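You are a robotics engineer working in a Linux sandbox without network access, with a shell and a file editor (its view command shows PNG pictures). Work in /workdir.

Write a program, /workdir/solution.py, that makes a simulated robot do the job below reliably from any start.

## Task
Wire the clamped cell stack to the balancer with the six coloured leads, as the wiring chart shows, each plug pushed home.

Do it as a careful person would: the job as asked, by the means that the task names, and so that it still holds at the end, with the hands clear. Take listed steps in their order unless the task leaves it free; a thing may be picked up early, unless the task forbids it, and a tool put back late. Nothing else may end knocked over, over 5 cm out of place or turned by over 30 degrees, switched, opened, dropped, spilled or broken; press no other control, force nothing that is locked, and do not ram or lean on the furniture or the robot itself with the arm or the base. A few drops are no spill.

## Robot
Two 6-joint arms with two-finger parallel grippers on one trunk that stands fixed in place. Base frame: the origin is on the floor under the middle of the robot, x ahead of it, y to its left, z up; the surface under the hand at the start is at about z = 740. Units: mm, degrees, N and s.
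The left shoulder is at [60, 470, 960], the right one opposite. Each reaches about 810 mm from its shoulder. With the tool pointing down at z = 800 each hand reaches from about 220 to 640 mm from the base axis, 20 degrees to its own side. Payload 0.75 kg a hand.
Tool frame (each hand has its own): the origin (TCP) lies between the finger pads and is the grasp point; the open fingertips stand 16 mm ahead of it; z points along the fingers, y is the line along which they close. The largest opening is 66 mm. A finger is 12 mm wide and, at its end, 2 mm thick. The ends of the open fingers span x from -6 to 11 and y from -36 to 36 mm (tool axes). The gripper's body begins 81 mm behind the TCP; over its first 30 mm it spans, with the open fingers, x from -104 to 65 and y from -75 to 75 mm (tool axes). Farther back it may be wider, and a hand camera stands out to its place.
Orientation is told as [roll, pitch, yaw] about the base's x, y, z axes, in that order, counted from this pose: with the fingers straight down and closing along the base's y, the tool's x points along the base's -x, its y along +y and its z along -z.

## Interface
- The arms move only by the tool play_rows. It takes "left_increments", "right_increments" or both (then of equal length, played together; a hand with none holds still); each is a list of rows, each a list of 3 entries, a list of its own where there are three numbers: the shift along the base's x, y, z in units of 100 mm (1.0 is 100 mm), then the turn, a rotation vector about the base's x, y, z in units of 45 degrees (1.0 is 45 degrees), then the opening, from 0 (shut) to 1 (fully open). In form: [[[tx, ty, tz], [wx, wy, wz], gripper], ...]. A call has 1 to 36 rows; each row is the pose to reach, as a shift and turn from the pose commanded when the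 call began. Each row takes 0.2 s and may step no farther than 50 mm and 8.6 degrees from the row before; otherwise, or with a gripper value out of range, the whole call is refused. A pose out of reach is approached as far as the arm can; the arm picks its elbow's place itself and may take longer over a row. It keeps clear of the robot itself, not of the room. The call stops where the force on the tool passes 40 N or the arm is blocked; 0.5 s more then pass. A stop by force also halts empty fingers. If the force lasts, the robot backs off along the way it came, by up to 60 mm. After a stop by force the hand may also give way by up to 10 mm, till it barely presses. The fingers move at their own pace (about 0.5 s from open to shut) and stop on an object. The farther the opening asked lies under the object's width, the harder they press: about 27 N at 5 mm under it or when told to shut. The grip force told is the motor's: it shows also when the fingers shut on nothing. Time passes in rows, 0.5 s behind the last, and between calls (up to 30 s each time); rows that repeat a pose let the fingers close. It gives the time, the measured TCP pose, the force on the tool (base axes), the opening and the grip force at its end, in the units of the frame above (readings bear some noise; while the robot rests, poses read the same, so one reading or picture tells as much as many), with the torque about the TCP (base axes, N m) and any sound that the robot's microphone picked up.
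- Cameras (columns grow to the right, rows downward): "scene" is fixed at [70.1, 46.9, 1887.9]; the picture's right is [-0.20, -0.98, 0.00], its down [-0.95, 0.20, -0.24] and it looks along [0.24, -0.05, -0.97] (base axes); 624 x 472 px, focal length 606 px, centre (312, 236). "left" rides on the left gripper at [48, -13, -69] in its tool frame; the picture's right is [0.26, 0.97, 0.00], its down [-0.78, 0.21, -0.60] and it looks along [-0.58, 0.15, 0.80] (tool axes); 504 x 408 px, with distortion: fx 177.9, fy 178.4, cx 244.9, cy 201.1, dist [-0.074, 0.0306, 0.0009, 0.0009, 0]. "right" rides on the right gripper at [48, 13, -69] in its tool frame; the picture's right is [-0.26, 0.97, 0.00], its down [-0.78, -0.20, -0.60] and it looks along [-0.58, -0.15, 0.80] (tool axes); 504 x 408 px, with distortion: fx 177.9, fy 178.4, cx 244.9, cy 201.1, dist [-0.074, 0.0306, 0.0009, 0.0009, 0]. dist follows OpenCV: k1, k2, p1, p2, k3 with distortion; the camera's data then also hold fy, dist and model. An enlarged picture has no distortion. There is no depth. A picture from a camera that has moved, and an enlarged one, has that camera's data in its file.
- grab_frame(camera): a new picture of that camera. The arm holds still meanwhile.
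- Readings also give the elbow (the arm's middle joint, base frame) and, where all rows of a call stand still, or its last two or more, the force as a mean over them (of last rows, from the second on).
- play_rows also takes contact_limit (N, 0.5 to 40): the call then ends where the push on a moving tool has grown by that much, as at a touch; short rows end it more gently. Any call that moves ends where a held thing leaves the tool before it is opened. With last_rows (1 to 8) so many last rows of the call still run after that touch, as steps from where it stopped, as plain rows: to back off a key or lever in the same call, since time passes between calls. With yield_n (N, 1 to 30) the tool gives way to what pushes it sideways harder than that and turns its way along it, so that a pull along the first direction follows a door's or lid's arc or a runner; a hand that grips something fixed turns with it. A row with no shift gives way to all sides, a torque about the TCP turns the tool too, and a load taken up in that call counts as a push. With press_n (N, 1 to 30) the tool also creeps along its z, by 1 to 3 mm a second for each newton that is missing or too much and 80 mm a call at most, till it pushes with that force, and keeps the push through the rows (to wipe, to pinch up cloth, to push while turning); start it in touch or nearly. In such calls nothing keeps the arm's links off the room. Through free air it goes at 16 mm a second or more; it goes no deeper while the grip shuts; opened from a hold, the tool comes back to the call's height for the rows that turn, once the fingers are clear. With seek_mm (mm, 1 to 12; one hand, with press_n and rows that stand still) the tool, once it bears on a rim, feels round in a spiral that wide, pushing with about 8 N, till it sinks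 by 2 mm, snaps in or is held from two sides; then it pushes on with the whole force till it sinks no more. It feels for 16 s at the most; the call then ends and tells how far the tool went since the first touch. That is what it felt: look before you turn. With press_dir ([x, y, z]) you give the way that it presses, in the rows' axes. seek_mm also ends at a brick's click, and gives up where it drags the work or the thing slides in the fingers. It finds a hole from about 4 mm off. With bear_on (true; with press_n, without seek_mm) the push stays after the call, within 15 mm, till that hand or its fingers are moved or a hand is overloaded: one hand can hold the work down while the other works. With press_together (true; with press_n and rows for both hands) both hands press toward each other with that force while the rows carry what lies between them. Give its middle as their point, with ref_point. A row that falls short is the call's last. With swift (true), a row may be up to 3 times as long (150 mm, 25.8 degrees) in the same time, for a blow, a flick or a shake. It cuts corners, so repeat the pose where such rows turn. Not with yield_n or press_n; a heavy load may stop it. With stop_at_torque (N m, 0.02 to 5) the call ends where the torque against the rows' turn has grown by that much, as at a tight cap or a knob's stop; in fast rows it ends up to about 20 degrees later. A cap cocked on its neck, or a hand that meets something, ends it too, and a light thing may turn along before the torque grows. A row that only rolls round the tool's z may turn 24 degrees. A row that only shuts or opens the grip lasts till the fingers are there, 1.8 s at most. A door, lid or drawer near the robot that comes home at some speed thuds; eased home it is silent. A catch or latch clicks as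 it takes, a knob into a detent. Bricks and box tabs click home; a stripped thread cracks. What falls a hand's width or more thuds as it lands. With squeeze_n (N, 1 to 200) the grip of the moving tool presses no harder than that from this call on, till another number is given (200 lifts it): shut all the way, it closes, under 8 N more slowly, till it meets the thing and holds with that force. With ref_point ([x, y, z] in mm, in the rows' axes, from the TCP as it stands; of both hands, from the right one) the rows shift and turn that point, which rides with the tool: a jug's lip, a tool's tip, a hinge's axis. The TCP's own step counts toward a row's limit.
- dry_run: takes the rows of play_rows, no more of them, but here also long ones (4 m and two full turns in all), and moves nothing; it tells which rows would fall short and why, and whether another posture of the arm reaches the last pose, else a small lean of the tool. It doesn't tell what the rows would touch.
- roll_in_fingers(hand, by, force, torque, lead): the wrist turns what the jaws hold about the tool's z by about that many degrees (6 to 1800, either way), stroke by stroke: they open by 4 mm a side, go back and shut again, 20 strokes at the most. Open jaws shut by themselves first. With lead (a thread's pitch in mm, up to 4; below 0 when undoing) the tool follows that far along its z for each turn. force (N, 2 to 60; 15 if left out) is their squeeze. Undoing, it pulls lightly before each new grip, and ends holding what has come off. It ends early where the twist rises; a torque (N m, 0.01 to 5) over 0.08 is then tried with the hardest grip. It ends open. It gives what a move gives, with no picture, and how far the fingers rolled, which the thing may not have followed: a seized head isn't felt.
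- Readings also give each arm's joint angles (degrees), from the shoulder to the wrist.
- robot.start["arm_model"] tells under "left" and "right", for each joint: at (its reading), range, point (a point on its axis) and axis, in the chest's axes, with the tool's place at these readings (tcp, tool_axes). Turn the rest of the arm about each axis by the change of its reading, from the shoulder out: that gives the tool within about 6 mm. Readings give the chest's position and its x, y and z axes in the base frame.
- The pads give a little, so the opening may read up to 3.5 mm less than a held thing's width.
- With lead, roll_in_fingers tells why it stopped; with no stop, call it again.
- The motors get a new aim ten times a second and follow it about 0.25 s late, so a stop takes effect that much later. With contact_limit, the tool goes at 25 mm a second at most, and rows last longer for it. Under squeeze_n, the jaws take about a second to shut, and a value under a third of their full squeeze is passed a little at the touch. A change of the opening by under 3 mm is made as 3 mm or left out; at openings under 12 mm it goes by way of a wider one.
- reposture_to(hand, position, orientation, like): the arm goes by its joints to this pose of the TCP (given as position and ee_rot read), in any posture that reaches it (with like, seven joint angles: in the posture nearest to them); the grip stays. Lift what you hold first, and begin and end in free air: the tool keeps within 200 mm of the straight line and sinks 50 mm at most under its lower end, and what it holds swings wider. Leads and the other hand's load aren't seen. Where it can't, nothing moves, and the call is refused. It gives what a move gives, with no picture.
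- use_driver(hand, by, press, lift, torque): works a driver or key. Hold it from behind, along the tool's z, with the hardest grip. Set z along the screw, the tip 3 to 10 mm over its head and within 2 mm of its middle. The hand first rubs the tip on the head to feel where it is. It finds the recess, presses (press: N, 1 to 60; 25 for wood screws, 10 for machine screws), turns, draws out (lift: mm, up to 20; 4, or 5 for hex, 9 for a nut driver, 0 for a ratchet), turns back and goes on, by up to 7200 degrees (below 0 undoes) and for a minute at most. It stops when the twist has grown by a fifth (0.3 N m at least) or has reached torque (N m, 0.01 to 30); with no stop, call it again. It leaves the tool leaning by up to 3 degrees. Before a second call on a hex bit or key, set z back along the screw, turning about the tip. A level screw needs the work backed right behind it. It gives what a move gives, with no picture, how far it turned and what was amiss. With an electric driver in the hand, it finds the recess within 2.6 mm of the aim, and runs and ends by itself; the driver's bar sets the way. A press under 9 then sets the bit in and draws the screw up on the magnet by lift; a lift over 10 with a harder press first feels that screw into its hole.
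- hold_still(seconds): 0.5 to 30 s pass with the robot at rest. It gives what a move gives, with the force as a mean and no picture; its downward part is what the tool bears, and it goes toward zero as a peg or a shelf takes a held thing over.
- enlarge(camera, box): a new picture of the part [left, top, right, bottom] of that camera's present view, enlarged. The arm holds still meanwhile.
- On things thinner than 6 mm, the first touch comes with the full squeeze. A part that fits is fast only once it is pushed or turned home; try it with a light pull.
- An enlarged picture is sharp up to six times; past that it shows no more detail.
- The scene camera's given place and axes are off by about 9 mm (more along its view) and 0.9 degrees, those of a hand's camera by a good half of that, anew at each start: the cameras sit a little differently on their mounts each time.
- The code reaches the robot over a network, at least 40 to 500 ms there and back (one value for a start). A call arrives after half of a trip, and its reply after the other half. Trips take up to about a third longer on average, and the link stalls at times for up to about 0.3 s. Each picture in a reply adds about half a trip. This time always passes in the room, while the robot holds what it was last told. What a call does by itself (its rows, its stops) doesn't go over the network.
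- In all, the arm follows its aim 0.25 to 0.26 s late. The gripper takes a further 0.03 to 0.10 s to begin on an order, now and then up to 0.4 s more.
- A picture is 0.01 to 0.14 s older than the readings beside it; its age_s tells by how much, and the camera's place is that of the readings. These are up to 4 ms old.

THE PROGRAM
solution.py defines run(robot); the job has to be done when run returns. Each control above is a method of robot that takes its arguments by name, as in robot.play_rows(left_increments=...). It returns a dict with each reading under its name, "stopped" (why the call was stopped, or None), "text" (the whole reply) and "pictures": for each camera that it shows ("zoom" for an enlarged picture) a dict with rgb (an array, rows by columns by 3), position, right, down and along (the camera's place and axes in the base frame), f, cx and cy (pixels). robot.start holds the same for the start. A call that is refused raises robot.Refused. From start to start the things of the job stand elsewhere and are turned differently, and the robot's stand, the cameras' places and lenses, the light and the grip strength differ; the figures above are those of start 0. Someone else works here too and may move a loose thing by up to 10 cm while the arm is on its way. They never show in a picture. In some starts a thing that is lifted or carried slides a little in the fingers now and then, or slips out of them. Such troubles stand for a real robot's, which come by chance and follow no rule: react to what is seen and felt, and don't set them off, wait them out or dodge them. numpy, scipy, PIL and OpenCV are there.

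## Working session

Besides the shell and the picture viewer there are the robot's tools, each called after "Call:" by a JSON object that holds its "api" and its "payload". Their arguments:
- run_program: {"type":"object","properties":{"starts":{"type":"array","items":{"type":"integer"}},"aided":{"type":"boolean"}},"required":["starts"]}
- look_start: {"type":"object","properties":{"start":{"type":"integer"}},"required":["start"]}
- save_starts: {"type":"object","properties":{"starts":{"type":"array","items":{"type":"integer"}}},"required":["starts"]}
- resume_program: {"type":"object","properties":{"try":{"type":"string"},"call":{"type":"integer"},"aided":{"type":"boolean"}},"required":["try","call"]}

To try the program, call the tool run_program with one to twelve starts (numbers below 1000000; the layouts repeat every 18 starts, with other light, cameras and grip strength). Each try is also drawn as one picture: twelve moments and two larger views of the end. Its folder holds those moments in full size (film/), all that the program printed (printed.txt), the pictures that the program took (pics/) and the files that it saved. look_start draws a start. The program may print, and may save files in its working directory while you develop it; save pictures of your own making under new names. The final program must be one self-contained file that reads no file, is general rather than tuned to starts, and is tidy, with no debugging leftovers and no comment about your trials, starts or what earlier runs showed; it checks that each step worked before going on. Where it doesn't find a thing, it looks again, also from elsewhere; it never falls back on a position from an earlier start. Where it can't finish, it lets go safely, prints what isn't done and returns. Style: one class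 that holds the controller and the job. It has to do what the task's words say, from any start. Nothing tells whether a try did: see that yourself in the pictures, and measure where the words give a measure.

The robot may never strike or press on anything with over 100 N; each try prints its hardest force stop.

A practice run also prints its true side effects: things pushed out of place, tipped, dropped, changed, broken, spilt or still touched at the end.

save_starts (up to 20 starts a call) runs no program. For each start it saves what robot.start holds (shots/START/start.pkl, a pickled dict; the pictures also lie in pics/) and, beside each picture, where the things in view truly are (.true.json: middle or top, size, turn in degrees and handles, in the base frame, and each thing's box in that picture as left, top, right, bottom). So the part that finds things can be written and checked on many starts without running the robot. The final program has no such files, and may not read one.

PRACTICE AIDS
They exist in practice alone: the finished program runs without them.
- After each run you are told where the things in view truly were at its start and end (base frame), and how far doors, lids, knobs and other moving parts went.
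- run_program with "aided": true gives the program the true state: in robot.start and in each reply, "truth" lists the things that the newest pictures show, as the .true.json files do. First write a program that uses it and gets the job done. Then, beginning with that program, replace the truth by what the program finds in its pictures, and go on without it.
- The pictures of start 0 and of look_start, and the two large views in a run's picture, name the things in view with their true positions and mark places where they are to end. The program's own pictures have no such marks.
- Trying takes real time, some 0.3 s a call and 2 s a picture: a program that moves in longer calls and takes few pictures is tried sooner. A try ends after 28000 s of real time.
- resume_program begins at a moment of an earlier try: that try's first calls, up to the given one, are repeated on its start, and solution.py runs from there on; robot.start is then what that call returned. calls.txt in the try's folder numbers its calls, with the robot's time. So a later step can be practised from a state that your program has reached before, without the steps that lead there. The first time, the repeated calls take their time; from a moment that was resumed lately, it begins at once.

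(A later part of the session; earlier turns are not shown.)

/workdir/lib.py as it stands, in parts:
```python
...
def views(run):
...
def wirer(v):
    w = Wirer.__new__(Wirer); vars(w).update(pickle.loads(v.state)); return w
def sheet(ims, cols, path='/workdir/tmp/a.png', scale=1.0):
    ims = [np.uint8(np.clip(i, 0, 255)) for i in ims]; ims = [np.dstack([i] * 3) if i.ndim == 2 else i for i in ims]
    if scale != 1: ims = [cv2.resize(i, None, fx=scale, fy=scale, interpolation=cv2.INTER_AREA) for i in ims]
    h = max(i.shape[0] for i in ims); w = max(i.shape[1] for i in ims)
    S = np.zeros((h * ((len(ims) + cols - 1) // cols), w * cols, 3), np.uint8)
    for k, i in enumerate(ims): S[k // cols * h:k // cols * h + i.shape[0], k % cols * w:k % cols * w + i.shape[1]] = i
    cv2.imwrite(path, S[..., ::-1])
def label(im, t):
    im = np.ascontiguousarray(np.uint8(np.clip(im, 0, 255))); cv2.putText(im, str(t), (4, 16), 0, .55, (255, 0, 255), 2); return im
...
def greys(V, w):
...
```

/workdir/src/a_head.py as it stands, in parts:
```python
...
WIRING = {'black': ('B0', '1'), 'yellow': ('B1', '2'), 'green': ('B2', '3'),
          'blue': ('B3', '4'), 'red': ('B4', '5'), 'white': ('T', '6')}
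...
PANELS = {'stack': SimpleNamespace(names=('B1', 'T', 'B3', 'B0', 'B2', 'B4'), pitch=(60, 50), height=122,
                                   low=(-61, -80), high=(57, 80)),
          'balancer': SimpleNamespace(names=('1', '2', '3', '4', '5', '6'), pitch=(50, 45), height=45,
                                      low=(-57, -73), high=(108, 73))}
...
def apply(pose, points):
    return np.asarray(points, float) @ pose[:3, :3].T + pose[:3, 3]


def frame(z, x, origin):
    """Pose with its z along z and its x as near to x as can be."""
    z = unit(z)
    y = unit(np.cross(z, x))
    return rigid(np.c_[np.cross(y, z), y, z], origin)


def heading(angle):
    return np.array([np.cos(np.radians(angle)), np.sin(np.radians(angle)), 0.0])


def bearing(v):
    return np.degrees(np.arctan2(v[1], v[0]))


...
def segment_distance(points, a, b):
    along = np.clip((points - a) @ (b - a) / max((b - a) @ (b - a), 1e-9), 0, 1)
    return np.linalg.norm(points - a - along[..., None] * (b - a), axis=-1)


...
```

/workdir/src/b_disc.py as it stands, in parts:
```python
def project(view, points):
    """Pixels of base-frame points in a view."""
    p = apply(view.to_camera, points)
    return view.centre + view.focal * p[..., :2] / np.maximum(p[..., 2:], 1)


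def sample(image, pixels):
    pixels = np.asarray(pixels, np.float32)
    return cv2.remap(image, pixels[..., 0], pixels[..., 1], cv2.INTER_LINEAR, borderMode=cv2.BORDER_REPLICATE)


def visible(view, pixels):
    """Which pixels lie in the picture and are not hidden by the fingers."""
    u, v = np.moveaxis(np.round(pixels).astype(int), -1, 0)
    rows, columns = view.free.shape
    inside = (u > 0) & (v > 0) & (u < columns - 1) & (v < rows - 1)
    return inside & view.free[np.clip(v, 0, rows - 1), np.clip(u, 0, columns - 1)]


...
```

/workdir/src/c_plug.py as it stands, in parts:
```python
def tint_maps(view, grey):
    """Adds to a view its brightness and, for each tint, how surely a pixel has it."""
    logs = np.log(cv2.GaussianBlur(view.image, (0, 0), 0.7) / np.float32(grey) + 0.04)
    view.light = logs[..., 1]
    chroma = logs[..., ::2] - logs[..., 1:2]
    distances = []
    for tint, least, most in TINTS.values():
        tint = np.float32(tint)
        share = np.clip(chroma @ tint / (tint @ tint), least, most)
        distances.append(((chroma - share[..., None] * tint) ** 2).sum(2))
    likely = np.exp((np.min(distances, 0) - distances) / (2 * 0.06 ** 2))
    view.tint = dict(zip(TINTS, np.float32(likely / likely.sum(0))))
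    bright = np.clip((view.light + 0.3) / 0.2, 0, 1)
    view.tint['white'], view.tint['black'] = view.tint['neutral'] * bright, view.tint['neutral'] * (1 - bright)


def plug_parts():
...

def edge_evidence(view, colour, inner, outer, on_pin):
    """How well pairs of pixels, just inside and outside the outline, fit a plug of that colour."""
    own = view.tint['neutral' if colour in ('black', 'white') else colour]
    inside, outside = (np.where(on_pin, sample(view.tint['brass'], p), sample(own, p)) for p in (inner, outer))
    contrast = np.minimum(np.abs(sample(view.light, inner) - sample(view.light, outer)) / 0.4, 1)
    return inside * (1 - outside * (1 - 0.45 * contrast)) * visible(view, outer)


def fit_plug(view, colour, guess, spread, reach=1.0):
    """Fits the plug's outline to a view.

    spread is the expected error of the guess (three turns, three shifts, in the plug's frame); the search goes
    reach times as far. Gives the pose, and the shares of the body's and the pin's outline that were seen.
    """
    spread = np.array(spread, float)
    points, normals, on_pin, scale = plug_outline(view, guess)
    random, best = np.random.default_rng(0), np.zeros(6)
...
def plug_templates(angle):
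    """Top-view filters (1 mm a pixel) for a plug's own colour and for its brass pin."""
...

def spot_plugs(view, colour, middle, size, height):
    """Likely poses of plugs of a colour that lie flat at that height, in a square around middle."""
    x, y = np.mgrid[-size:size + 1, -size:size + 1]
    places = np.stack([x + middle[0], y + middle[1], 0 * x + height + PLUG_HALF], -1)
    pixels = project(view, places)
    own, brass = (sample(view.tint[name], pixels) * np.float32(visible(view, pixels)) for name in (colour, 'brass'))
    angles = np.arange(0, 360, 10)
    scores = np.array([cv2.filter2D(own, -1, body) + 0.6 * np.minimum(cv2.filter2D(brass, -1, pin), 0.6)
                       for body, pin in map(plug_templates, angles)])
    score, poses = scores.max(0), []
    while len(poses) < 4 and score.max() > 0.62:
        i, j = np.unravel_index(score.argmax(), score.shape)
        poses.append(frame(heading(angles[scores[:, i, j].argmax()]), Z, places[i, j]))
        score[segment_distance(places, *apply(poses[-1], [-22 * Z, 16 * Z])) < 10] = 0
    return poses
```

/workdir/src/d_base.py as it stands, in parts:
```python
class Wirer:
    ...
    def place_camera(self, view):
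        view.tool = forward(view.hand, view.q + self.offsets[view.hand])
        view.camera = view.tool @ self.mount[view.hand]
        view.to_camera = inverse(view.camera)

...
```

```bash
cd /workdir && cat src/d_base.py src/dev.py src/x1.py lib.py
```

```text
class Wirer:
    """Drives the two arms and does the wiring job."""

    def __init__(self, robot):
        self.robot = robot
        self.reading = robot.start
        self.lens = {hand: robot.start['pictures'][hand] for hand in SIDE}
        self.opening = {hand: FULL_OPENING for hand in SIDE}
        self.offsets = {hand: np.zeros(6) for hand in SIDE}
        self.mount = {hand: camera_mount(hand) for hand in SIDE}
        self.panel = {}
        self.table = TABLE_HEIGHT
        self.lying = {colour: [] for colour in WIRING}
        self.plugged = {}
        self.held = {hand: None for hand in SIDE}

    # ---- state ----

    def read_joints(self, hand, pose=None):
        """Joint angles as the motors tell them, for the tool pose that they report."""
        told = np.delete(np.array(self.reading[hand + '_joint angles'], float), 2)
        if pose is None:
            turn = Rotation.from_euler('xyz', self.reading[hand + '_ee_rot'], degrees=True).as_matrix()
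            pose = rigid(turn @ np.diag([-1.0, 1, -1]), self.reading[hand + '_position'])
        q = backward(hand, pose)
        return q if q is not None and np.abs(q - told).max() < 3 else told

    def joints(self, hand):
        return self.read_joints(hand) + self.offsets[hand]

    def tool(self, hand):
        return forward(hand, self.joints(hand))

    def force(self, hand):
        return np.array(self.reading[hand + '_force'], float)

    def socket(self, name):
        panel, point = SOCKETS[name]
        return apply(self.panel[panel], point)

    def clearance(self, hand, q, opening, loose=()):
        """Least gap between the arm and the room; the fingertips may come down to the table."""
        centres, radii = arm_spheres(hand, q, opening)
        gaps = [centres[:, 2] - self.table + 12 * (radii < 8), box_distance(centres, (-300, -700, 0), (165, 700, 845))]
        for key, pose in self.panel.items():
            panel = PANELS[key]
            gaps.append(box_distance(apply(inverse(pose), centres), (*panel.low, -200), (*panel.high, 0))
                        + 4 * (radii < 8))
        if 'stack' in self.panel:
            local = apply(inverse(self.panel['stack']), centres)
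            gaps += [box_distance(local, (215, -340, -200), (600, 250, 230)), 300 - local[:, 0],
                     box_distance(local, (-60, 530, -200), (600, 900, 0))]
        for name in self.plugged:
            foot = self.socket(name)
            gaps.append(np.minimum(segment_distance(centres, foot, foot + 26 * Z) - 8,
                                   segment_distance(centres, foot, foot + 46 * Z) - 3))
        for plug in loose:
            gaps.append(segment_distance(centres, *apply(plug, [-12 * Z, 12 * Z])) - PLUG_HALF + 6 * (radii < 5))
        return (np.min(gaps, axis=0) - radii).min()

    # ---- motion ----

    def play(self, hand, rows, **options):
        """Plays rows of (shift in mm, turn in degrees); tells whether they ran to their end."""
        grip = float(np.clip(self.opening[hand] / FULL_OPENING, 0, 1))
        rows = [[[float(v) / 100 for v in step], [float(v) / 45 for v in turn], grip] for step, turn in rows]
        self.reading = self.robot.play_rows(**{hand + '_increments': rows}, **options)
        return not self.reading['stopped']

    def follow(self, hand, path, speed):
        """Moves through a dense list of joint angles that begins where the arm is."""
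        poses = [forward(hand, q - self.offsets[hand]) for q in path]
        costs = [max(np.linalg.norm(b[:3, 3] - a[:3, 3]) / speed, np.linalg.norm(turn_between(a, b)) / 7,
                     np.abs(r - q).max() / 9, 1e-6) for a, b, q, r in zip(poses, poses[1:], path, path[1:])]
        progress = np.r_[0, np.cumsum(costs)]
        count = int(np.ceil(progress[-1]))
        marks = np.linspace(0, progress[-1], count + 1)
        poses = [forward(hand, q - self.offsets[hand])
                 for q in np.array([np.interp(marks, progress, column) for column in np.transpose(path)]).T]
        for first in range(0, count, 24):
            start = poses[first]
            if not self.play(hand, [(pose[:3, 3] - start[:3, 3], turn_between(start, pose))
                                    for pose in poses[first + 1:first + 25]]):
                return False
        return True

    def stretch(self, hand, a, b):
        """Joint angles from a to b: the wrist turns evenly while the fingers keep to a straight line."""
        start, end = forward(hand, a)[:3, 3], forward(hand, b)[:3, 3]
        count = int(max(np.linalg.norm(end - start) / 15, np.abs(b - a).max() / 6)) + 1
        path = []
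        for share in np.linspace(0, 1, count + 1)[1:]:
            q = a + share * (b - a)
            pose = forward(hand, q)
            miss = start + share * (end - start) - pose[:3, 3]
            slopes = np.array([forward(hand, q + step)[:3, 3] - pose[:3, 3] for step in np.eye(6)[:3]]).T
            q[:3] += np.linalg.solve(slopes.T @ slopes + 0.3 * np.eye(3), slopes.T @ miss)
            path.append(q)
        return path

    def path_through(self, hand, keys):
        path = [self.joints(hand)]
        for q in keys:
            path += self.stretch(hand, path[-1], q)
        return path

    def raised(self, hand, q, height):
        """Joint angles with the fingers at least that high, the wrist as it is."""
        goal = forward(hand, q)[:3, 3]
        goal[2] = max(goal[2], height)
        fit = least_squares(lambda v: np.r_[forward(hand, np.r_[v, q[3:]])[:3, 3] - goal, 0.05 * (v - q[:3])],
                            np.clip(q[:3], JOINT_RANGE[:3, 0] + 6, JOINT_RANGE[:3, 1] - 6),
                            bounds=(JOINT_RANGE[:3, 0] + 5, JOINT_RANGE[:3, 1] - 5))
        return np.r_[fit.x, q[3:]]

    def path_clearance(self, hand, path):
        """Least gap along a path, where it is tighter than at its ends."""
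        gaps = np.array([self.clearance(hand, q, self.reading[hand + '_opening']) for q in path])
        steps = np.arange(len(path))
        allowed = np.minimum(np.minimum(gaps[0] - 2 + 3 * steps, gaps[-1] - 2 + 3 * steps[::-1]), 25)
        return min((gaps - allowed).min(), min(joint_margin(q) for q in path[1:]) + 6)

    def travel(self, hand, goal, speed=40):
        """Goes to these joint angles, over the top of whatever is in the way."""
        here, best = self.joints(hand), None
        for height in (0, 80, 140, 200, 260, 320):
            path = self.path_through(hand, [self.raised(hand, q, self.table + height) for q in (here, goal) if height]
                                     + [goal])
            gap = self.path_clearance(hand, path)
            if best is None or gap > best[0]:
                best = gap, path
            if gap >= 0:
                break
        return self.follow(hand, best[1], speed)

    def step(self, hand, by, turn=(0, 0, 0), speed=10, **options):
        """A short straight move of the commanded pose."""
        count = int(max(np.linalg.norm(by) / speed, np.linalg.norm(turn) / 4)) + 1
        return self.play(hand, [(np.multiply(by, k / count), np.multiply(turn, k / count))
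                                for k in range(1, count + 1)], **options)

    def set_opening(self, hand, opening):
        self.opening[hand] = opening
        self.play(hand, [(np.zeros(3), np.zeros(3))] * 2)

    def park(self, hand):
        pose = frame(-Z, -X, (290, 440 * SIDE[hand], self.table + 290))
        if np.linalg.norm(self.tool(hand)[:3, 3] - pose[:3, 3]) > 40:
            self.travel(hand, backward(hand, pose))

    # ---- looking ----

    def look(self, hand, target, zoom):
        """An enlarged picture around a point, with the camera's calibrated pose."""
        lens = self.lens[hand]
        size = np.array(lens['rgb'].shape[1::-1])
        p = apply(inverse(self.tool(hand) @ self.mount[hand]), target)
        ray = p[:2] / max(p[2], 1)
        bend = 1 + np.polyval([lens['dist'][1], lens['dist'][0], 0], ray @ ray) if 'dist' in lens else 1
        half = size / 2 / zoom
        middle = np.clip(ray * bend * lens['f'] + [lens['cx'], lens['cy']], half, size - half)
        box = [float(v) for v in np.r_[middle - half, middle + half]]
        picture = self.robot.enlarge(camera=hand, box=box)['pictures']['zoom']
        told = frame(picture['along'], picture['right'], picture['position'])
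        q = self.read_joints(hand, told @ inverse(camera_mount(hand)))
        view = SimpleNamespace(hand=hand, q=q, image=np.float32(picture['rgb']), focal=picture['f'],
                               centre=np.array([picture['cx'], picture['cy']]) - 0.5)
        view.free = finger_mask(view, self.mount[hand], self.reading[hand + '_opening'])
        self.place_camera(view)
        return view

    def place_camera(self, view):
        view.tool = forward(view.hand, view.q + self.offsets[view.hand])
        view.camera = view.tool @ self.mount[view.hand]
        view.to_camera = inverse(view.camera)

    def viewpoint(self, hand, target, direction, distance, roll, sight=(-0.16, 0, 1)):
        """Tool pose whose camera sees the target from that direction, along the tool's line of sight."""
        camera = frame(-np.asarray(direction), heading(180 + roll), target + distance * unit(direction))
        return camera @ inverse(frame(sight, X, self.mount[hand][:3, 3]))

    def look_from_above(self, hand, target, distance, zoom, lean=np.zeros(3)):
        """Brings the camera over a point, as nearly from above as the arm allows, and looks; None if it cannot."""
        inward = unit((shoulder(hand) - target) * [1, 1, 0])
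        here, options = self.joints(hand), []
        for tilt, roll in itertools.product((0, 0.2, 0.4, 0.7, 1.0), (0, -30, 30, -60, 60, -90, 90)):
            q = backward(hand, self.viewpoint(hand, target, Z + lean + tilt * inward, distance, roll))
            if joint_margin(q) > 8 and self.clearance(hand, q, 0) > 25:
                options.append((100 * tilt + abs(roll) / 3 + np.abs(q - here).max() / 10, q))
        if not options:
            return None
        self.opening[hand] = 0
        self.travel(hand, min(options, key=lambda option: option[0])[1])
        return self.look(hand, target, zoom)

    # ---- calibration ----

    def find_panels(self):
        """First sight of the stack and the balancer; gives the views that showed them."""
        views = []
        for key, middle in (('balancer', (440, -190)), ('stack', (440, 10))):
            for dx, dy, lean in ((0, 0, 0), (0, -70, 0), (0, 70, 0), (0, 0, -0.3), (60, -100, -0.3), (-60, 100, 0.2)):
                guess = shift((middle[0] + dx, middle[1] + dy, self.table + PANELS[key].height))
                view = self.look_from_above('right', guess[:3, 3], 350, 1.8, lean * X)
                found = view and find_panel(view, key, guess, 130)
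                if found and len(found[1]) >= 5:
                    self.panel[key] = shift((*found[0][:2, 3], guess[2, 3]))
                    views.append(view)
                    break
            else:
                raise RuntimeError('the %s was not found' % key)
        return views

    def calibration_poses(self, hand, target, count, random):
        """Varied arm postures that show the target, in a short order."""
        poses = []
        while len(poses) < count:
            pose = self.viewpoint(hand, target, Z + np.r_[random.uniform(-0.9, 0.9, 2), 0], random.uniform(170, 320),
                                  random.uniform(-90, 90) - 30 * SIDE[hand], (-0.2, random.uniform(-0.5, 0.5), 1))
            q = backward(hand, pose)
            if joint_margin(q) > 10 and self.clearance(hand, q, 0) > 55:
                poses.append(q)
        order = [self.joints(hand)]
        while poses:
            order.append(poses.pop(int(np.argmin([np.abs(q - order[-1]).max() for q in poses]))))
        return order[1:]

    def adjust(self, sightings):
        """Fits joint offsets, camera mounts and panel poses to all the discs seen."""
        spread = np.r_[np.tile([1, 0.5, 0.5, 2.5, 2, 4, 0.35, 0.35, 0.35, 4, 4, 8], 2), np.tile([100, 100, 5, 5], 2)]
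        anchors = [np.r_[self.panel[key][:2, 3], TABLE_HEIGHT + PANELS[key].height] for key in PANELS]

        def install(v):
            for hand, part in zip(SIDE, v[:24].reshape(2, 12)):
                self.offsets[hand], self.mount[hand] = part[:6], camera_mount(hand) @ nudge(part[6:])
            for key, anchor, part in zip(PANELS, anchors, v[24:].reshape(2, 4)):
                self.panel[key] = shift(anchor + part[:3]) @ spin(2, part[3])

        def residual(v):
            install(v)
            errors = [v / spread]
            for view, key, points, pixels, weights in sightings:
                self.place_camera(view)
                errors.append(weights @ (project(view, apply(self.panel[key], points)) - pixels).ravel())
            return np.concatenate(errors)

        install(least_squares(residual, np.zeros(32), x_scale=spread, loss='soft_l1', f_scale=3, max_nfev=12).x)
        self.table = np.mean([self.panel[key][2, 3] - PANELS[key].height for key in PANELS])

    def sight_panels(self, view, span):
        """What a view tells of the panels, weighted by the unsteadiness of the arm's readings."""
        self.place_camera(view)
        sightings = []
        for key, pose in self.panel.items():
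            found = visible(view, project(view, pose[:3, 3])) and find_panel(view, key, pose, span)
            if not found or (span > 20 and len(found[1]) < 5):
                continue
            seen = apply(view.to_camera @ found[0], found[1])
            jitter = np.array([(project(view, apply(view.camera @ nudge(step), seen))
                                - project(view, apply(view.camera, seen))).ravel()
                               for step in np.diag([0.07] * 3 + [0.3] * 3)]).T
            weights = np.linalg.inv(np.linalg.cholesky(jitter @ jitter.T + 0.01 * np.eye(len(jitter))))
            sightings.append((view, key, found[1], found[2], weights))
        return sightings

    def calibrate(self):
        """Learns where the hands and their cameras truly are, from views of the socket panels."""
        self.park('left')
        views, random = self.find_panels(), np.random.default_rng(0)
        sightings = [s for view in views for s in self.sight_panels(view, 30)]
        for hand, targets in (('right', ('balancer', 'stack')), ('left', ('stack', 'stack'))):
            self.opening[hand], good = 0, 0
            for target in targets * 3:
                for q in self.calibration_poses(hand, self.panel[target][:3, 3], 7, random):
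                    self.travel(hand, q)
                    views.append(self.look(hand, self.panel[target][:3, 3], 2.2))
                    new = self.sight_panels(views[-1], 60 if good < 4 else 20)
                    sightings += new
                    good += bool(new)
                    if new and good in (1, 2, 4, 7):
                        self.adjust(sightings)
                if good >= 11:
                    break
            if good < 7:
                raise RuntimeError('the %s camera could not be calibrated' % hand)
            self.park(hand)
        self.adjust(sightings)
        self.adjust([s for view in views for s in self.sight_panels(view, 10)])



# ======== development hooks (not part of the final program) ========
import pickle, time, os, traceback
np.set_printoptions(precision=2, suppress=True, linewidth=220)
OUT = open('out.txt', 'w'); LOG = []; CALLS = [0]
def P(*a): print(*a, file=OUT, flush=True)
STATE = ('opening', 'offsets', 'mount', 'panel', 'table', 'lying', 'plugged', 'held')
class Spy:
    def __init__(s, robot): s._r = robot; s.start = robot.start; s.Refused = robot.Refused; s.truth = robot.start.get('truth'); s.n = 0
    def __getattr__(s, k):
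        f = getattr(s._r, k)
        def g(**kw):
            r = f(**kw); s.n += 1; s.truth = r.get('truth') or s.truth; s.last = r
            if r.get('stopped'): P('   [%d] STOP' % s.n, r['stopped'][:110])
            for l in r.get('text', '').split('\n'):
                if 'heard' in l: P('   [%d]' % s.n, l)
            return r
        return g
_look = Wirer.look
def look(self, hand, target, zoom):
    import sys
    v = _look(self, hand, target, zoom)
    d = dict(vars(v)); d['image'] = v.image.astype(np.uint8); d['free'] = np.packbits(v.free); d['n'] = self.robot.n
    d['tag'] = sys._getframe(1).f_code.co_name + '<' + sys._getframe(2).f_code.co_name; d['truth'] = self.robot.truth; d['target'] = np.array(target)
    d['state'] = pickle.dumps({k: v for k, v in vars(self).items() if k not in ('robot', 'reading', 'lens')}); d['tools'] = {h: self.tool(h) for h in SIDE}
    d['open'] = self.reading[hand + '_opening']
    with open('views.pkl', 'ab') as f: pickle.dump(d, f)
    v.n = self.robot.n
    return v
Wirer.look = look
def mark(w, name):
    P('MARK', name, 'call', w.robot.n, 't', w.reading['time_s'])
    pickle.dump({k: v for k, v in vars(w).items() if k not in ('robot', 'reading')}, open('state_%d.pkl' % w.robot.n, 'wb'))
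def resume(robot, path):
    spy = Spy(robot); w = Wirer.__new__(Wirer); w.robot = spy
    vars(w).update(pickle.load(open('/workdir/runs/' + path, 'rb')))
    spy.n = int(path.split('state_')[1][:-4])
    w.reading = spy.hold_still(seconds=0.5)
    return w
def say(w, h, tag=''):
    T = w.tool(h); r = w.reading
    P('  [%d]' % w.robot.n, tag, 't', r['time_s'], T[:3, 3], 'F', r[h + '_force'], 'op', r[h + '_opening'], r[h + '_gripper_force'], 'q', w.joints(h).round(0))
def run(robot):
    w = Wirer(Spy(robot))
    w.calibrate()
    P({k: (v[:3, 3], bearing(v[:3, 0])) for k, v in w.panel.items()}, w.table, w.offsets)
    mark(w, 'cal')
    S = w.panel['stack'][:3, 3]
    for h, ys in (('left', (280,)), ('right', (-440,))):
        for y in ys:
            for x in (-90, 70):
                w.look_from_above(h, np.array([S[0] + x, S[1] + y, w.table]), 340, 2.0)
        w.park(h)
    mark(w, 'end')
import pickle, sys, glob
src = ''.join(open(f).read() for f in sorted(glob.glob('/workdir/src/[a-h]_*.py')))
exec(src)
np.set_printoptions(precision=2, suppress=True, linewidth=220)
def views(run):
    out = []
    with open('/workdir/runs/%s/views.pkl' % run, 'rb') as f:
        while True:
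            try: d = pickle.load(f)
            except EOFError: break
            v = SimpleNamespace(**d); v.rgb = v.image; v.image = np.float32(v.image)
            v.free = np.unpackbits(v.free)[:v.image.shape[0] * v.image.shape[1]].reshape(v.image.shape[:2]) > 0
            out.append(v)
    return out
def wirer(v):
    w = Wirer.__new__(Wirer); vars(w).update(pickle.loads(v.state)); return w
def sheet(ims, cols, path='/workdir/tmp/a.png', scale=1.0):
    ims = [np.uint8(np.clip(i, 0, 255)) for i in ims]; ims = [np.dstack([i] * 3) if i.ndim == 2 else i for i in ims]
    if scale != 1: ims = [cv2.resize(i, None, fx=scale, fy=scale, interpolation=cv2.INTER_AREA) for i in ims]
    h = max(i.shape[0] for i in ims); w = max(i.shape[1] for i in ims)
    S = np.zeros((h * ((len(ims) + cols - 1) // cols), w * cols, 3), np.uint8)
    for k, i in enumerate(ims): S[k // cols * h:k // cols * h + i.shape[0], k % cols * w:k % cols * w + i.shape[1]] = i
    cv2.imwrite(path, S[..., ::-1])
def label(im, t):
    im = np.ascontiguousarray(np.uint8(np.clip(im, 0, 255))); cv2.putText(im, str(t), (4, 16), 0, .55, (255, 0, 255), 2); return im
def outline(v):
    im = v.rgb.copy(); e = v.free ^ ndimage.binary_erosion(v.free, border_value=1); im[e] = (255, 0, 255); return im
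def greys(V, w):
    G = {}
    for h in SIDE:
        R = []
        for v in V:
            if v.hand == h and 'calibrate' in v.tag and np.linalg.norm(v.target - w.panel['stack'][:3, 3]) < 40:
                w.place_camera(v); gx, gy = np.mgrid[-40:40:4, -60:60:4]; px = project(v, apply(w.panel['stack'], np.stack([gx, gy, 0 * gx], -1)))
                R.append(np.median(sample(v.image, px)[visible(v, px)], 0))
        G[h] = np.median(R, 0)
    return G
def draw(im, v, pose, col=(255, 0, 255)):
    pts = plug_outline(v, pose)[0]
    for p in project(v, apply(pose, pts)): cv2.circle(im, tuple(np.int32(np.round(p * 8))), 6, col, -1, cv2.LINE_AA, 3)
```

View /workdir/start0/pics/000_scene.png

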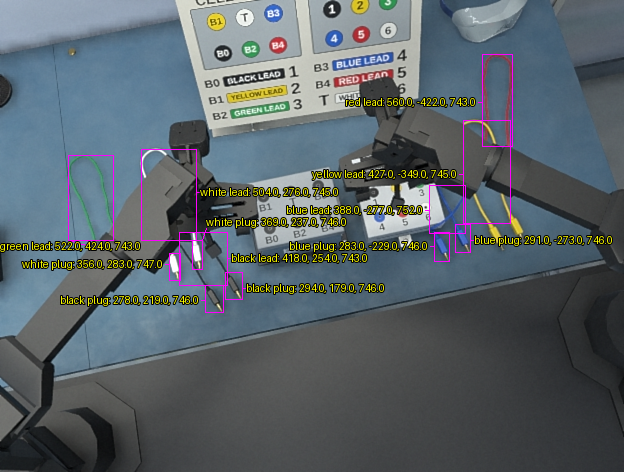

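```bash
cd /workdir && cat m16.py; ls shots | head -50; ls shots/0 shots/0/pics; ls runs/018_start0; cat sheet.py
```

```text
from lib import *
import os, time
runs = sorted(os.path.basename(r) for r in glob.glob('runs/01[78]_*')); ims = []
for r in runs:
    V = views(r); w = wirer(V[-1]); G = greys(V, w); t0 = time.time(); found = []
    truth = {(t['name'][:-5], tuple(t['centre'])): t['yaw'] - 90 for v in V for t in v.truth or [] if t['name'].endswith('plug')}
    for v in V[-4:]:
        w.place_camera(v); tint_maps(v, G[v.hand]); im = v.rgb.copy()
        for c in WIRING:
            for T in spot_plugs(v, c, v.target, 260, w.table):
                T, b, p = fit_plug(v, c, T, (4, 3, 5, 1, 1.5, 1.5))
                mid = apply(T, 2 * Z); near = [(np.linalg.norm(mid[:2] - k[1][:2]), (bearing(T[:3, 2]) - a + 180) % 360 - 180) for k, a in truth.items() if k[0] == c]
                e = min(near) if near else (np.nan, np.nan)
                ok = b > .55 and p > .4
                found.append('%s%s %.2f %.2f e%.0f/%.0f z%.1f' % (c[:3], '' if ok else '!!', b, p, e[0], e[1], T[2, 3] - w.table))
                draw(im, v, T, (255, 0, 255) if ok else (0, 255, 255))
        ims.append(label(im, r))
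    print(r, round(time.time() - t0, 1), ' | '.join(found))
sheet(ims[:20], 5, scale=.75)
0
1
10
11
12
13
14
15
16
17
2
3
4
5
6
7
8
9
shots/0:
pics
start.pkl

shots/0/pics:
000_left.json
000_left.png
000_left.true.json
000_right.json
000_right.png
000_right.true.json
000_scene.json
000_scene.png
000_scene.true.json
calls.txt
film
film.png
out.txt
pics
printed.txt
solution.py
state_63.pkl
state_73.pkl
views.pkl
import sys
from PIL import Image, ImageDraw
out, cols = sys.argv[1], int(sys.argv[2])
fs = sys.argv[3:]
sc = 1.0
if fs[0].startswith('x'):
    sc = float(fs[0][1:]); fs = fs[1:]
ims = [Image.open(f).convert('RGB') for f in fs]
ims = [i.resize((int(i.width*sc), int(i.height*sc)), Image.LANCZOS) for i in ims]
w = max(i.width for i in ims); h = max(i.height for i in ims)
W = Image.new('RGB', (w*cols, h*((len(ims)+cols-1)//cols)))
for k, i in enumerate(ims):
    ImageDraw.Draw(i).text((3, 3), fs[k].split('/')[-1], fill=(255, 0, 255))
    W.paste(i, (w*(k % cols), h*(k//cols)))
W.save(out)
```

```bash
cd /workdir && cat > m17.py <<'E'
from lib import *
import os
runs = sorted(os.path.basename(r) for r in glob.glob('runs/01[78]_*')); ims = []
for r in runs:
    if r.endswith('25'): continue
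    V = views(r); w = wirer(V[-1]); G = greys(V, w)
    truth = {tuple(t['centre']): t['yaw'] - 90 for v in V for t in v.truth or [] if t['name']=='black plug'}
    done=0
    for v in V[-4:-2]:
        w.place_camera(v); tint_maps(v, G[v.hand])
        for c,a in truth.items():
            p = project(v, np.array(c,float))
            if done or not visible(v,p): continue
            u0,v0=np.int32(p); 
            if u0<45 or v0<45 or u0>455 or v0>360: continue
            sl=np.s_[v0-45:v0+45,u0-45:u0+45]; done=1
            row=[v.image[sl], np.dstack([np.clip((v.light[sl]+2.2)*100,0,255)]*3), np.dstack([v.tint['neutral'][sl]*255]*3)]
            ims.append(label(cv2.resize(np.hstack(row),None,fx=1.8,fy=1.8),r[4:]))
            print(r, G[v.hand], np.percentile(v.light[v0-12:v0+12,u0-12:u0+12],[5,15,30,50,90]))
sheet(ims,3)
E
python3 m17.py
```

```text
017_start1 [139.25 145.31 153.98] [-1.52 -1.48 -1.31 -0.85 -0.48]
018_start0 [128.07 131.52 130.21] [-1.4  -1.27 -0.93 -0.73 -0.61]
018_start11 [107.55 119.87 135.71] [-1.13 -0.93 -0.85 -0.84 -0.49]
018_start13 [146.02 154.38 162.79] [-1.43 -1.37 -1.03 -0.74 -0.62]
018_start17 [128.4  136.27 146.58] [-1.5  -1.33 -0.99 -0.73 -0.57]
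018_start2 [133.5  147.14 163.78] [-1.17 -0.98 -0.8  -0.69 -0.46]
018_start34 [153.27 149.54 147.07] [-1.26 -0.92 -0.7  -0.6  -0.5 ]
018_start6 [138.24 149.05 159.72] [-1.43 -1.17 -0.85 -0.79 -0.52]
018_start9 [142.82 152.07 163.7 ] [-1.3  -1.17 -0.96 -0.73 -0.65]
```

View /workdir/tmp/a.png

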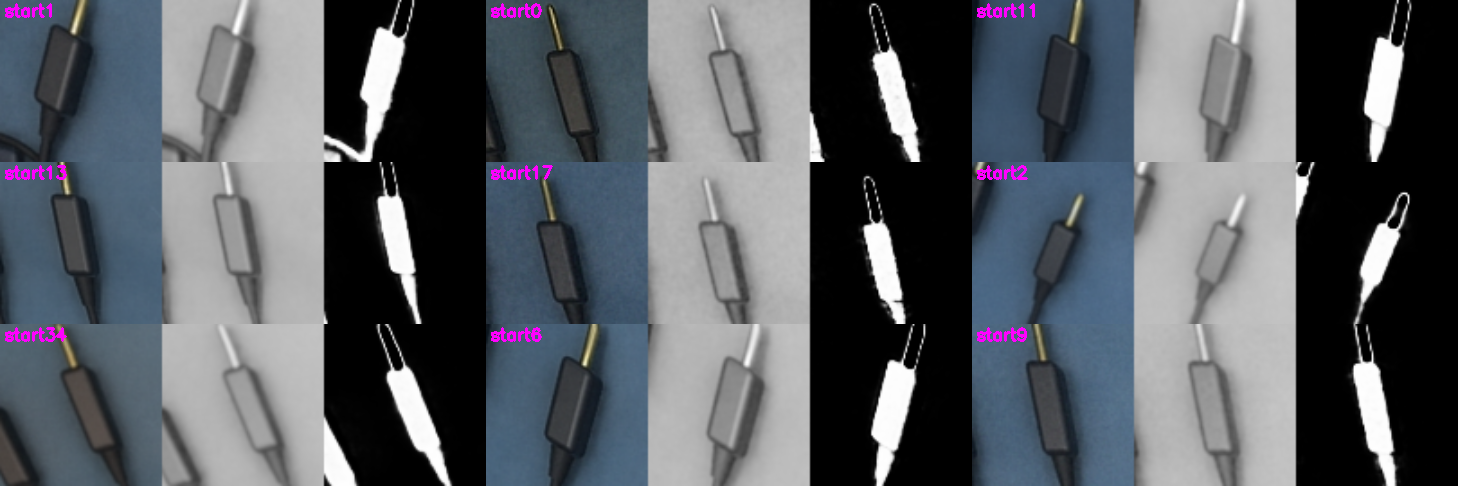

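```bash
cd /workdir && wc -l devlib.py e*.py && grep -n "def " devlib.py && sed -n '/def servo/,/^    def [a-z]/p' devlib.py | head -40; cat e7.py | head -70; cat e11.py
```

```text
   83 devlib.py
   17 e1.py
   16 e10.py
   12 e11.py
   21 e2.py
    2 e3.py
   25 e4.py
   18 e5.py
   11 e6.py
   11 e7.py
   21 e8.py
   12 e9.py
  249 total
5:def rpy(r, p, y): return Rot.from_euler('xyz', [r, p, y], degrees=True).as_matrix() @ R0
6:def proj(p, X):
11:    def __init__(s, robot):
17:    def pose(s, h):
19:    def rows(s, h, rows, **k):
23:    def shift(s, h, d, w=(0, 0, 0), g=None, step=30, astep=7, n=1, **k):
32:    def move(s, h, p, R=None, g=None, **k):
36:    def keep(s, tag, cam, r):
41:    def grab(s, cam, tag=''):
43:    def box(s, cam, box, tag=''):
45:    def zoom(s, cam, X, k=6, tag=''):
50:    def say(s, h, tag=''):
53:    def save(s):
57:def rz(a): c, s = np.cos(a), np.sin(a); return np.array([[c, -s, 0], [s, c, 0], [0, 0, 1]])
58:def ry(a): c, s = np.cos(a), np.sin(a); return np.array([[c, 0, s], [0, 1, 0], [-s, 0, c]])
60:def fk(h, q, frames=False):
68:def ik(h, p, R, near=None):
81:def q6(r, h): return np.delete(np.array(r[h + '_joint angles'], float), 2)
82:def margin(q): return -99 if q is None else np.minimum(q - LIM[:, 0], LIM[:, 1] - q).min()
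def run(robot):
    d = Rig(robot); d.cam = pickle.load(open('/workdir/shots/8/start.pkl','rb'))['pictures']; d.load('/workdir/runs/006_start8/cal.pkl')
    d.r = robot.hold_still(seconds=0.5); h = 'left'
    S = ap(d.boxT('stack'), pattern('stack')[1])
    def tr(tag):
        d.say(h, tag); d.look(h, S + [0, 0, 12], 4)
        d.p('    ', [(t['centre'], t['tilt']) for t in d.truth if t['name'] == 'white plug' and t['centre'][2] > 800], d.r[h + '_torque'], [l for l in d.r['text'].split('\n') if not l.startswith(('left', 'right', 'chest', 'time'))])
    for k in MODE:
        d.shift(h, [0, 0, 0], n=15, press_dir=[0, 0, -1], **k); tr(k)
    d.r = robot.hold_still(seconds=1); tr('after')
    d.save()
def run(robot):
    d = Rig(robot); d.cam = pickle.load(open('/workdir/shots/8/start.pkl','rb'))['pictures']; d.load('/workdir/runs/006_start8/cal.pkl')
    d.r = robot.hold_still(seconds=0.5); h = 'left'
    C = d.camT('scene', View(d.cam['scene']).T)[:3, 3]; d.p(C)
    P = np.array([480, 250, 1000.]); v = P - C; v /= np.linalg.norm(v)
    z = np.array([.3, -1, 0]); z -= v * (z @ v); z /= np.linalg.norm(z)
    x = np.cross(v, z)
    for y in (x, v, -x):
        T = frame(z, y, P + 70 * z); q = ik(h, T[:3, 3], T[:3, :3]); d.p(q)
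        d.goto(h, T, g=0.42); d.say(h)
        d.look('scene', P - 40 * z, 3); d.look('scene', P + 30 * z, 6)
    d.save()
```

```bash
cd /workdir && python3 - <<'E'
import re
s = open('src/c_plug.py').read()
old = s[s.index('def edge_evidence'):s.index('def fit_plug')]
new = '''def edge_evidence(view, colour, inner, outer, on_pin):
    """How well pairs of pixels, just inside and outside the outline, fit a plug of that colour."""
    own = view.tint['neutral' if colour in ('black', 'white') else colour]
    inside, outside = (np.where(on_pin, sample(view.tint['brass'], p), sample(own, p)) for p in (inner, outer))
    rise = np.clip((sample(view.light, outer) - sample(view.light, inner)) / 0.4, -1, 1)
    evidence = inside * (1 - outside * (1 - 0.45 * np.abs(rise)))
    if colour == 'black':
        evidence = np.where(on_pin, evidence, np.maximum(0.4 * evidence, rise * sample(view.tint['dark'], inner)))
    return evidence * visible(view, outer)


'''
s = s.replace(old, new)
s = s.replace('''view.tint['neutral'] * bright, view.tint['neutral'] * (1 - bright)
''', '''view.tint['neutral'] * bright, view.tint['neutral'] * (1 - bright)
    view.tint['dark'] = (view.tint['neutral'] + view.tint['mat']) * np.clip((-0.55 - view.light) / 0.25, 0, 1)
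''')
old = s[s.index('def spot_plugs'):]
new = '''def spot_plugs(view, colour, places, usable):
    """Likely poses of plugs of a colour that lie flat on a grid of places, 1 mm apart."""
    pixels = project(view, places)
    own, brass = (sample(view.tint[name], pixels) * np.float32(usable) for name in (colour, 'brass'))
    seeds = (cv2.blur(own, (9, 9)) > 0.75) & ndimage.maximum_filter(cv2.blur(brass, (3, 3)) > 0.5, 61)
    angles, poses = np.arange(0, 360, 10), []
    templates = [plug_templates(angle) for angle in angles] if seeds.any() else []
    for extent in ndimage.find_objects(ndimage.label(ndimage.maximum_filter(seeds, 15))[0]):
        window = tuple(slice(max(part.start - 30, 0), part.stop + 30) for part in extent)
        scores = np.array([cv2.filter2D(own[window], -1, body, borderType=cv2.BORDER_CONSTANT)
                           + 0.6 * np.minimum(cv2.filter2D(brass[window], -1, pin, borderType=cv2.BORDER_CONSTANT), 0.6)
                           for body, pin in templates])
        score = scores.max(0) * seeds[window]
        while score.max() > 0.7:
            i, j = np.unravel_index(score.argmax(), score.shape)
            poses.append((score.max(), frame(heading(angles[scores[:, i, j].argmax()]), Z, places[window][i, j])))
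            score[segment_distance(places[window], *apply(poses[-1][1], [-22 * Z, 16 * Z])) < 10] = 0
    return sorted(poses, key=lambda item: -item[0])[:5]


def silhouette(view, solids, margin):
    """Mask of the pixels that these convex solids cover, widened by a margin in pixels."""
    covered = np.zeros(view.image.shape[:2], np.uint8)
    for corners in solids:
        pixels = np.clip(project(view, corners), -2e4, 2e4)
        cv2.fillConvexPoly(covered, cv2.convexHull(np.round(pixels).astype(np.int32)), 1)
    return cv2.distanceTransform(1 - covered, cv2.DIST_L2, 3) <= margin
'''
s = s.replace(old, new)
open('src/c_plug.py', 'w').write(s)
E
cat > m18.py <<'E'
from lib import *
import os, time
runs = sorted(os.path.basename(r) for r in glob.glob('runs/01[78]_*')); good=[]; bad=[]
for r in runs:
    if r.endswith('25'): continue
    V = views(r); w = wirer(V[-1]); G = greys(V, w); t0 = time.time(); found = []
    truth = {(t['name'][:-5], tuple(t['centre'])): t['yaw'] - 90 for v in V for t in v.truth or [] if t['name'].endswith('plug')}
    for v in V[-4:]:
        w.place_camera(v); tint_maps(v, G[v.hand])
        x, y = np.mgrid[-260:261, -260:261]; places = np.stack([x + v.target[0], y + v.target[1], 0 * x + w.table + 6.5], -1)
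        boxes = [apply(w.panel[k], list(itertools.product(*zip((*p.low, -p.height), (*p.high, 0))))) for k, p in PANELS.items()]
        v.free &= ~silhouette(v, boxes, 1)
        usable = visible(v, project(v, places)) & (places[..., 0] > w.panel['stack'][0, 3] - 230)
        for c in WIRING:
            for sc, T in spot_plugs(v, c, places, usable):
                T, b, p = fit_plug(v, c, T, (4, 3, 5, 1, 1.5, 1.5))
                mid = apply(T, 2 * Z); near = [(np.linalg.norm(mid[:2] - k[1][:2]), (bearing(T[:3, 2]) - a + 180) % 360 - 180) for k, a in truth.items() if k[0] == c]
                e = min(near) if near else (np.nan, np.nan)
                (good if e[0] < 14 and abs(e[1]) < 15 else bad).append((c, round(float(sc),2), round(b,2), round(p,2), r[9:], round(T[2,3]-w.table,1)))
    print(r, round(time.time() - t0, 1), end='; ')
print()
for c in WIRING:
    g = np.array([x[1:4]+x[5:] for x in good if x[0]==c])
    if len(g): print(c, len(g), 'min', g.min(0), 'med', np.median(g,0))
print('weak', [x for x in good if x[2]<.8 or x[3]<.6])
print('bad', [x for x in bad if x[0]!='yellow' and x[2]>.5], len(bad))
print('yellow', [x[1:4] for x in bad if x[0]=='yellow' and (x[2]<.8 or x[3]<.6)])
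E
python3 m18.py | sed 's/np.float64//g'
```

```text
017_start1 3.3; 017_start15 3.0; 018_start0 3.2; 018_start11 2.8; 018_start13 2.8; 018_start17 2.2; 018_start2 2.8; 018_start22 2.7; 018_start34 3.2; 018_start6 3.0; 018_start9 3.3; 
black 26 min [0.71 0.96 1.   5.5 ] med [1.17 1.   1.   6.1 ]
green 62 min [0.8  0.83 0.67 6.3 ] med [1.27 1.   1.   6.9 ]
blue 43 min [0.9  0.89 0.93 6.  ] med [1.35 1.   0.99 6.7 ]
red 45 min [0.73 0.86 0.98 6.1 ] med [1.23 0.99 1.   6.8 ]
white 41 min [0.73 0.92 0.89 6.4 ] med [1.31 1.   1.   6.8 ]
weak []
bad [('black', 0.78, (0.54), (0.0), '1', (7.1)), ('blue', 0.97, (0.64), (0.0), '1', (6.2)), ('blue', 0.78, (0.54), (0.26), '0', (5.2)), ('red', 0.87, (0.77), (0.0), '0', (6.5)), ('black', 0.82, (0.54), (0.51), '34', (6.3)), ('green', 0.77, (0.75), (0.0), '9', (6.6)), ('black', 0.81, (0.62), (0.0), '9', (7.0))] 63
yellow [(0.83, (0.51), (0.0)), (0.81, (0.33), (0.0)), (0.72, (0.55), (0.0)), (0.72, (0.72), (0.6)), (0.81, (0.73), (0.92))]
```

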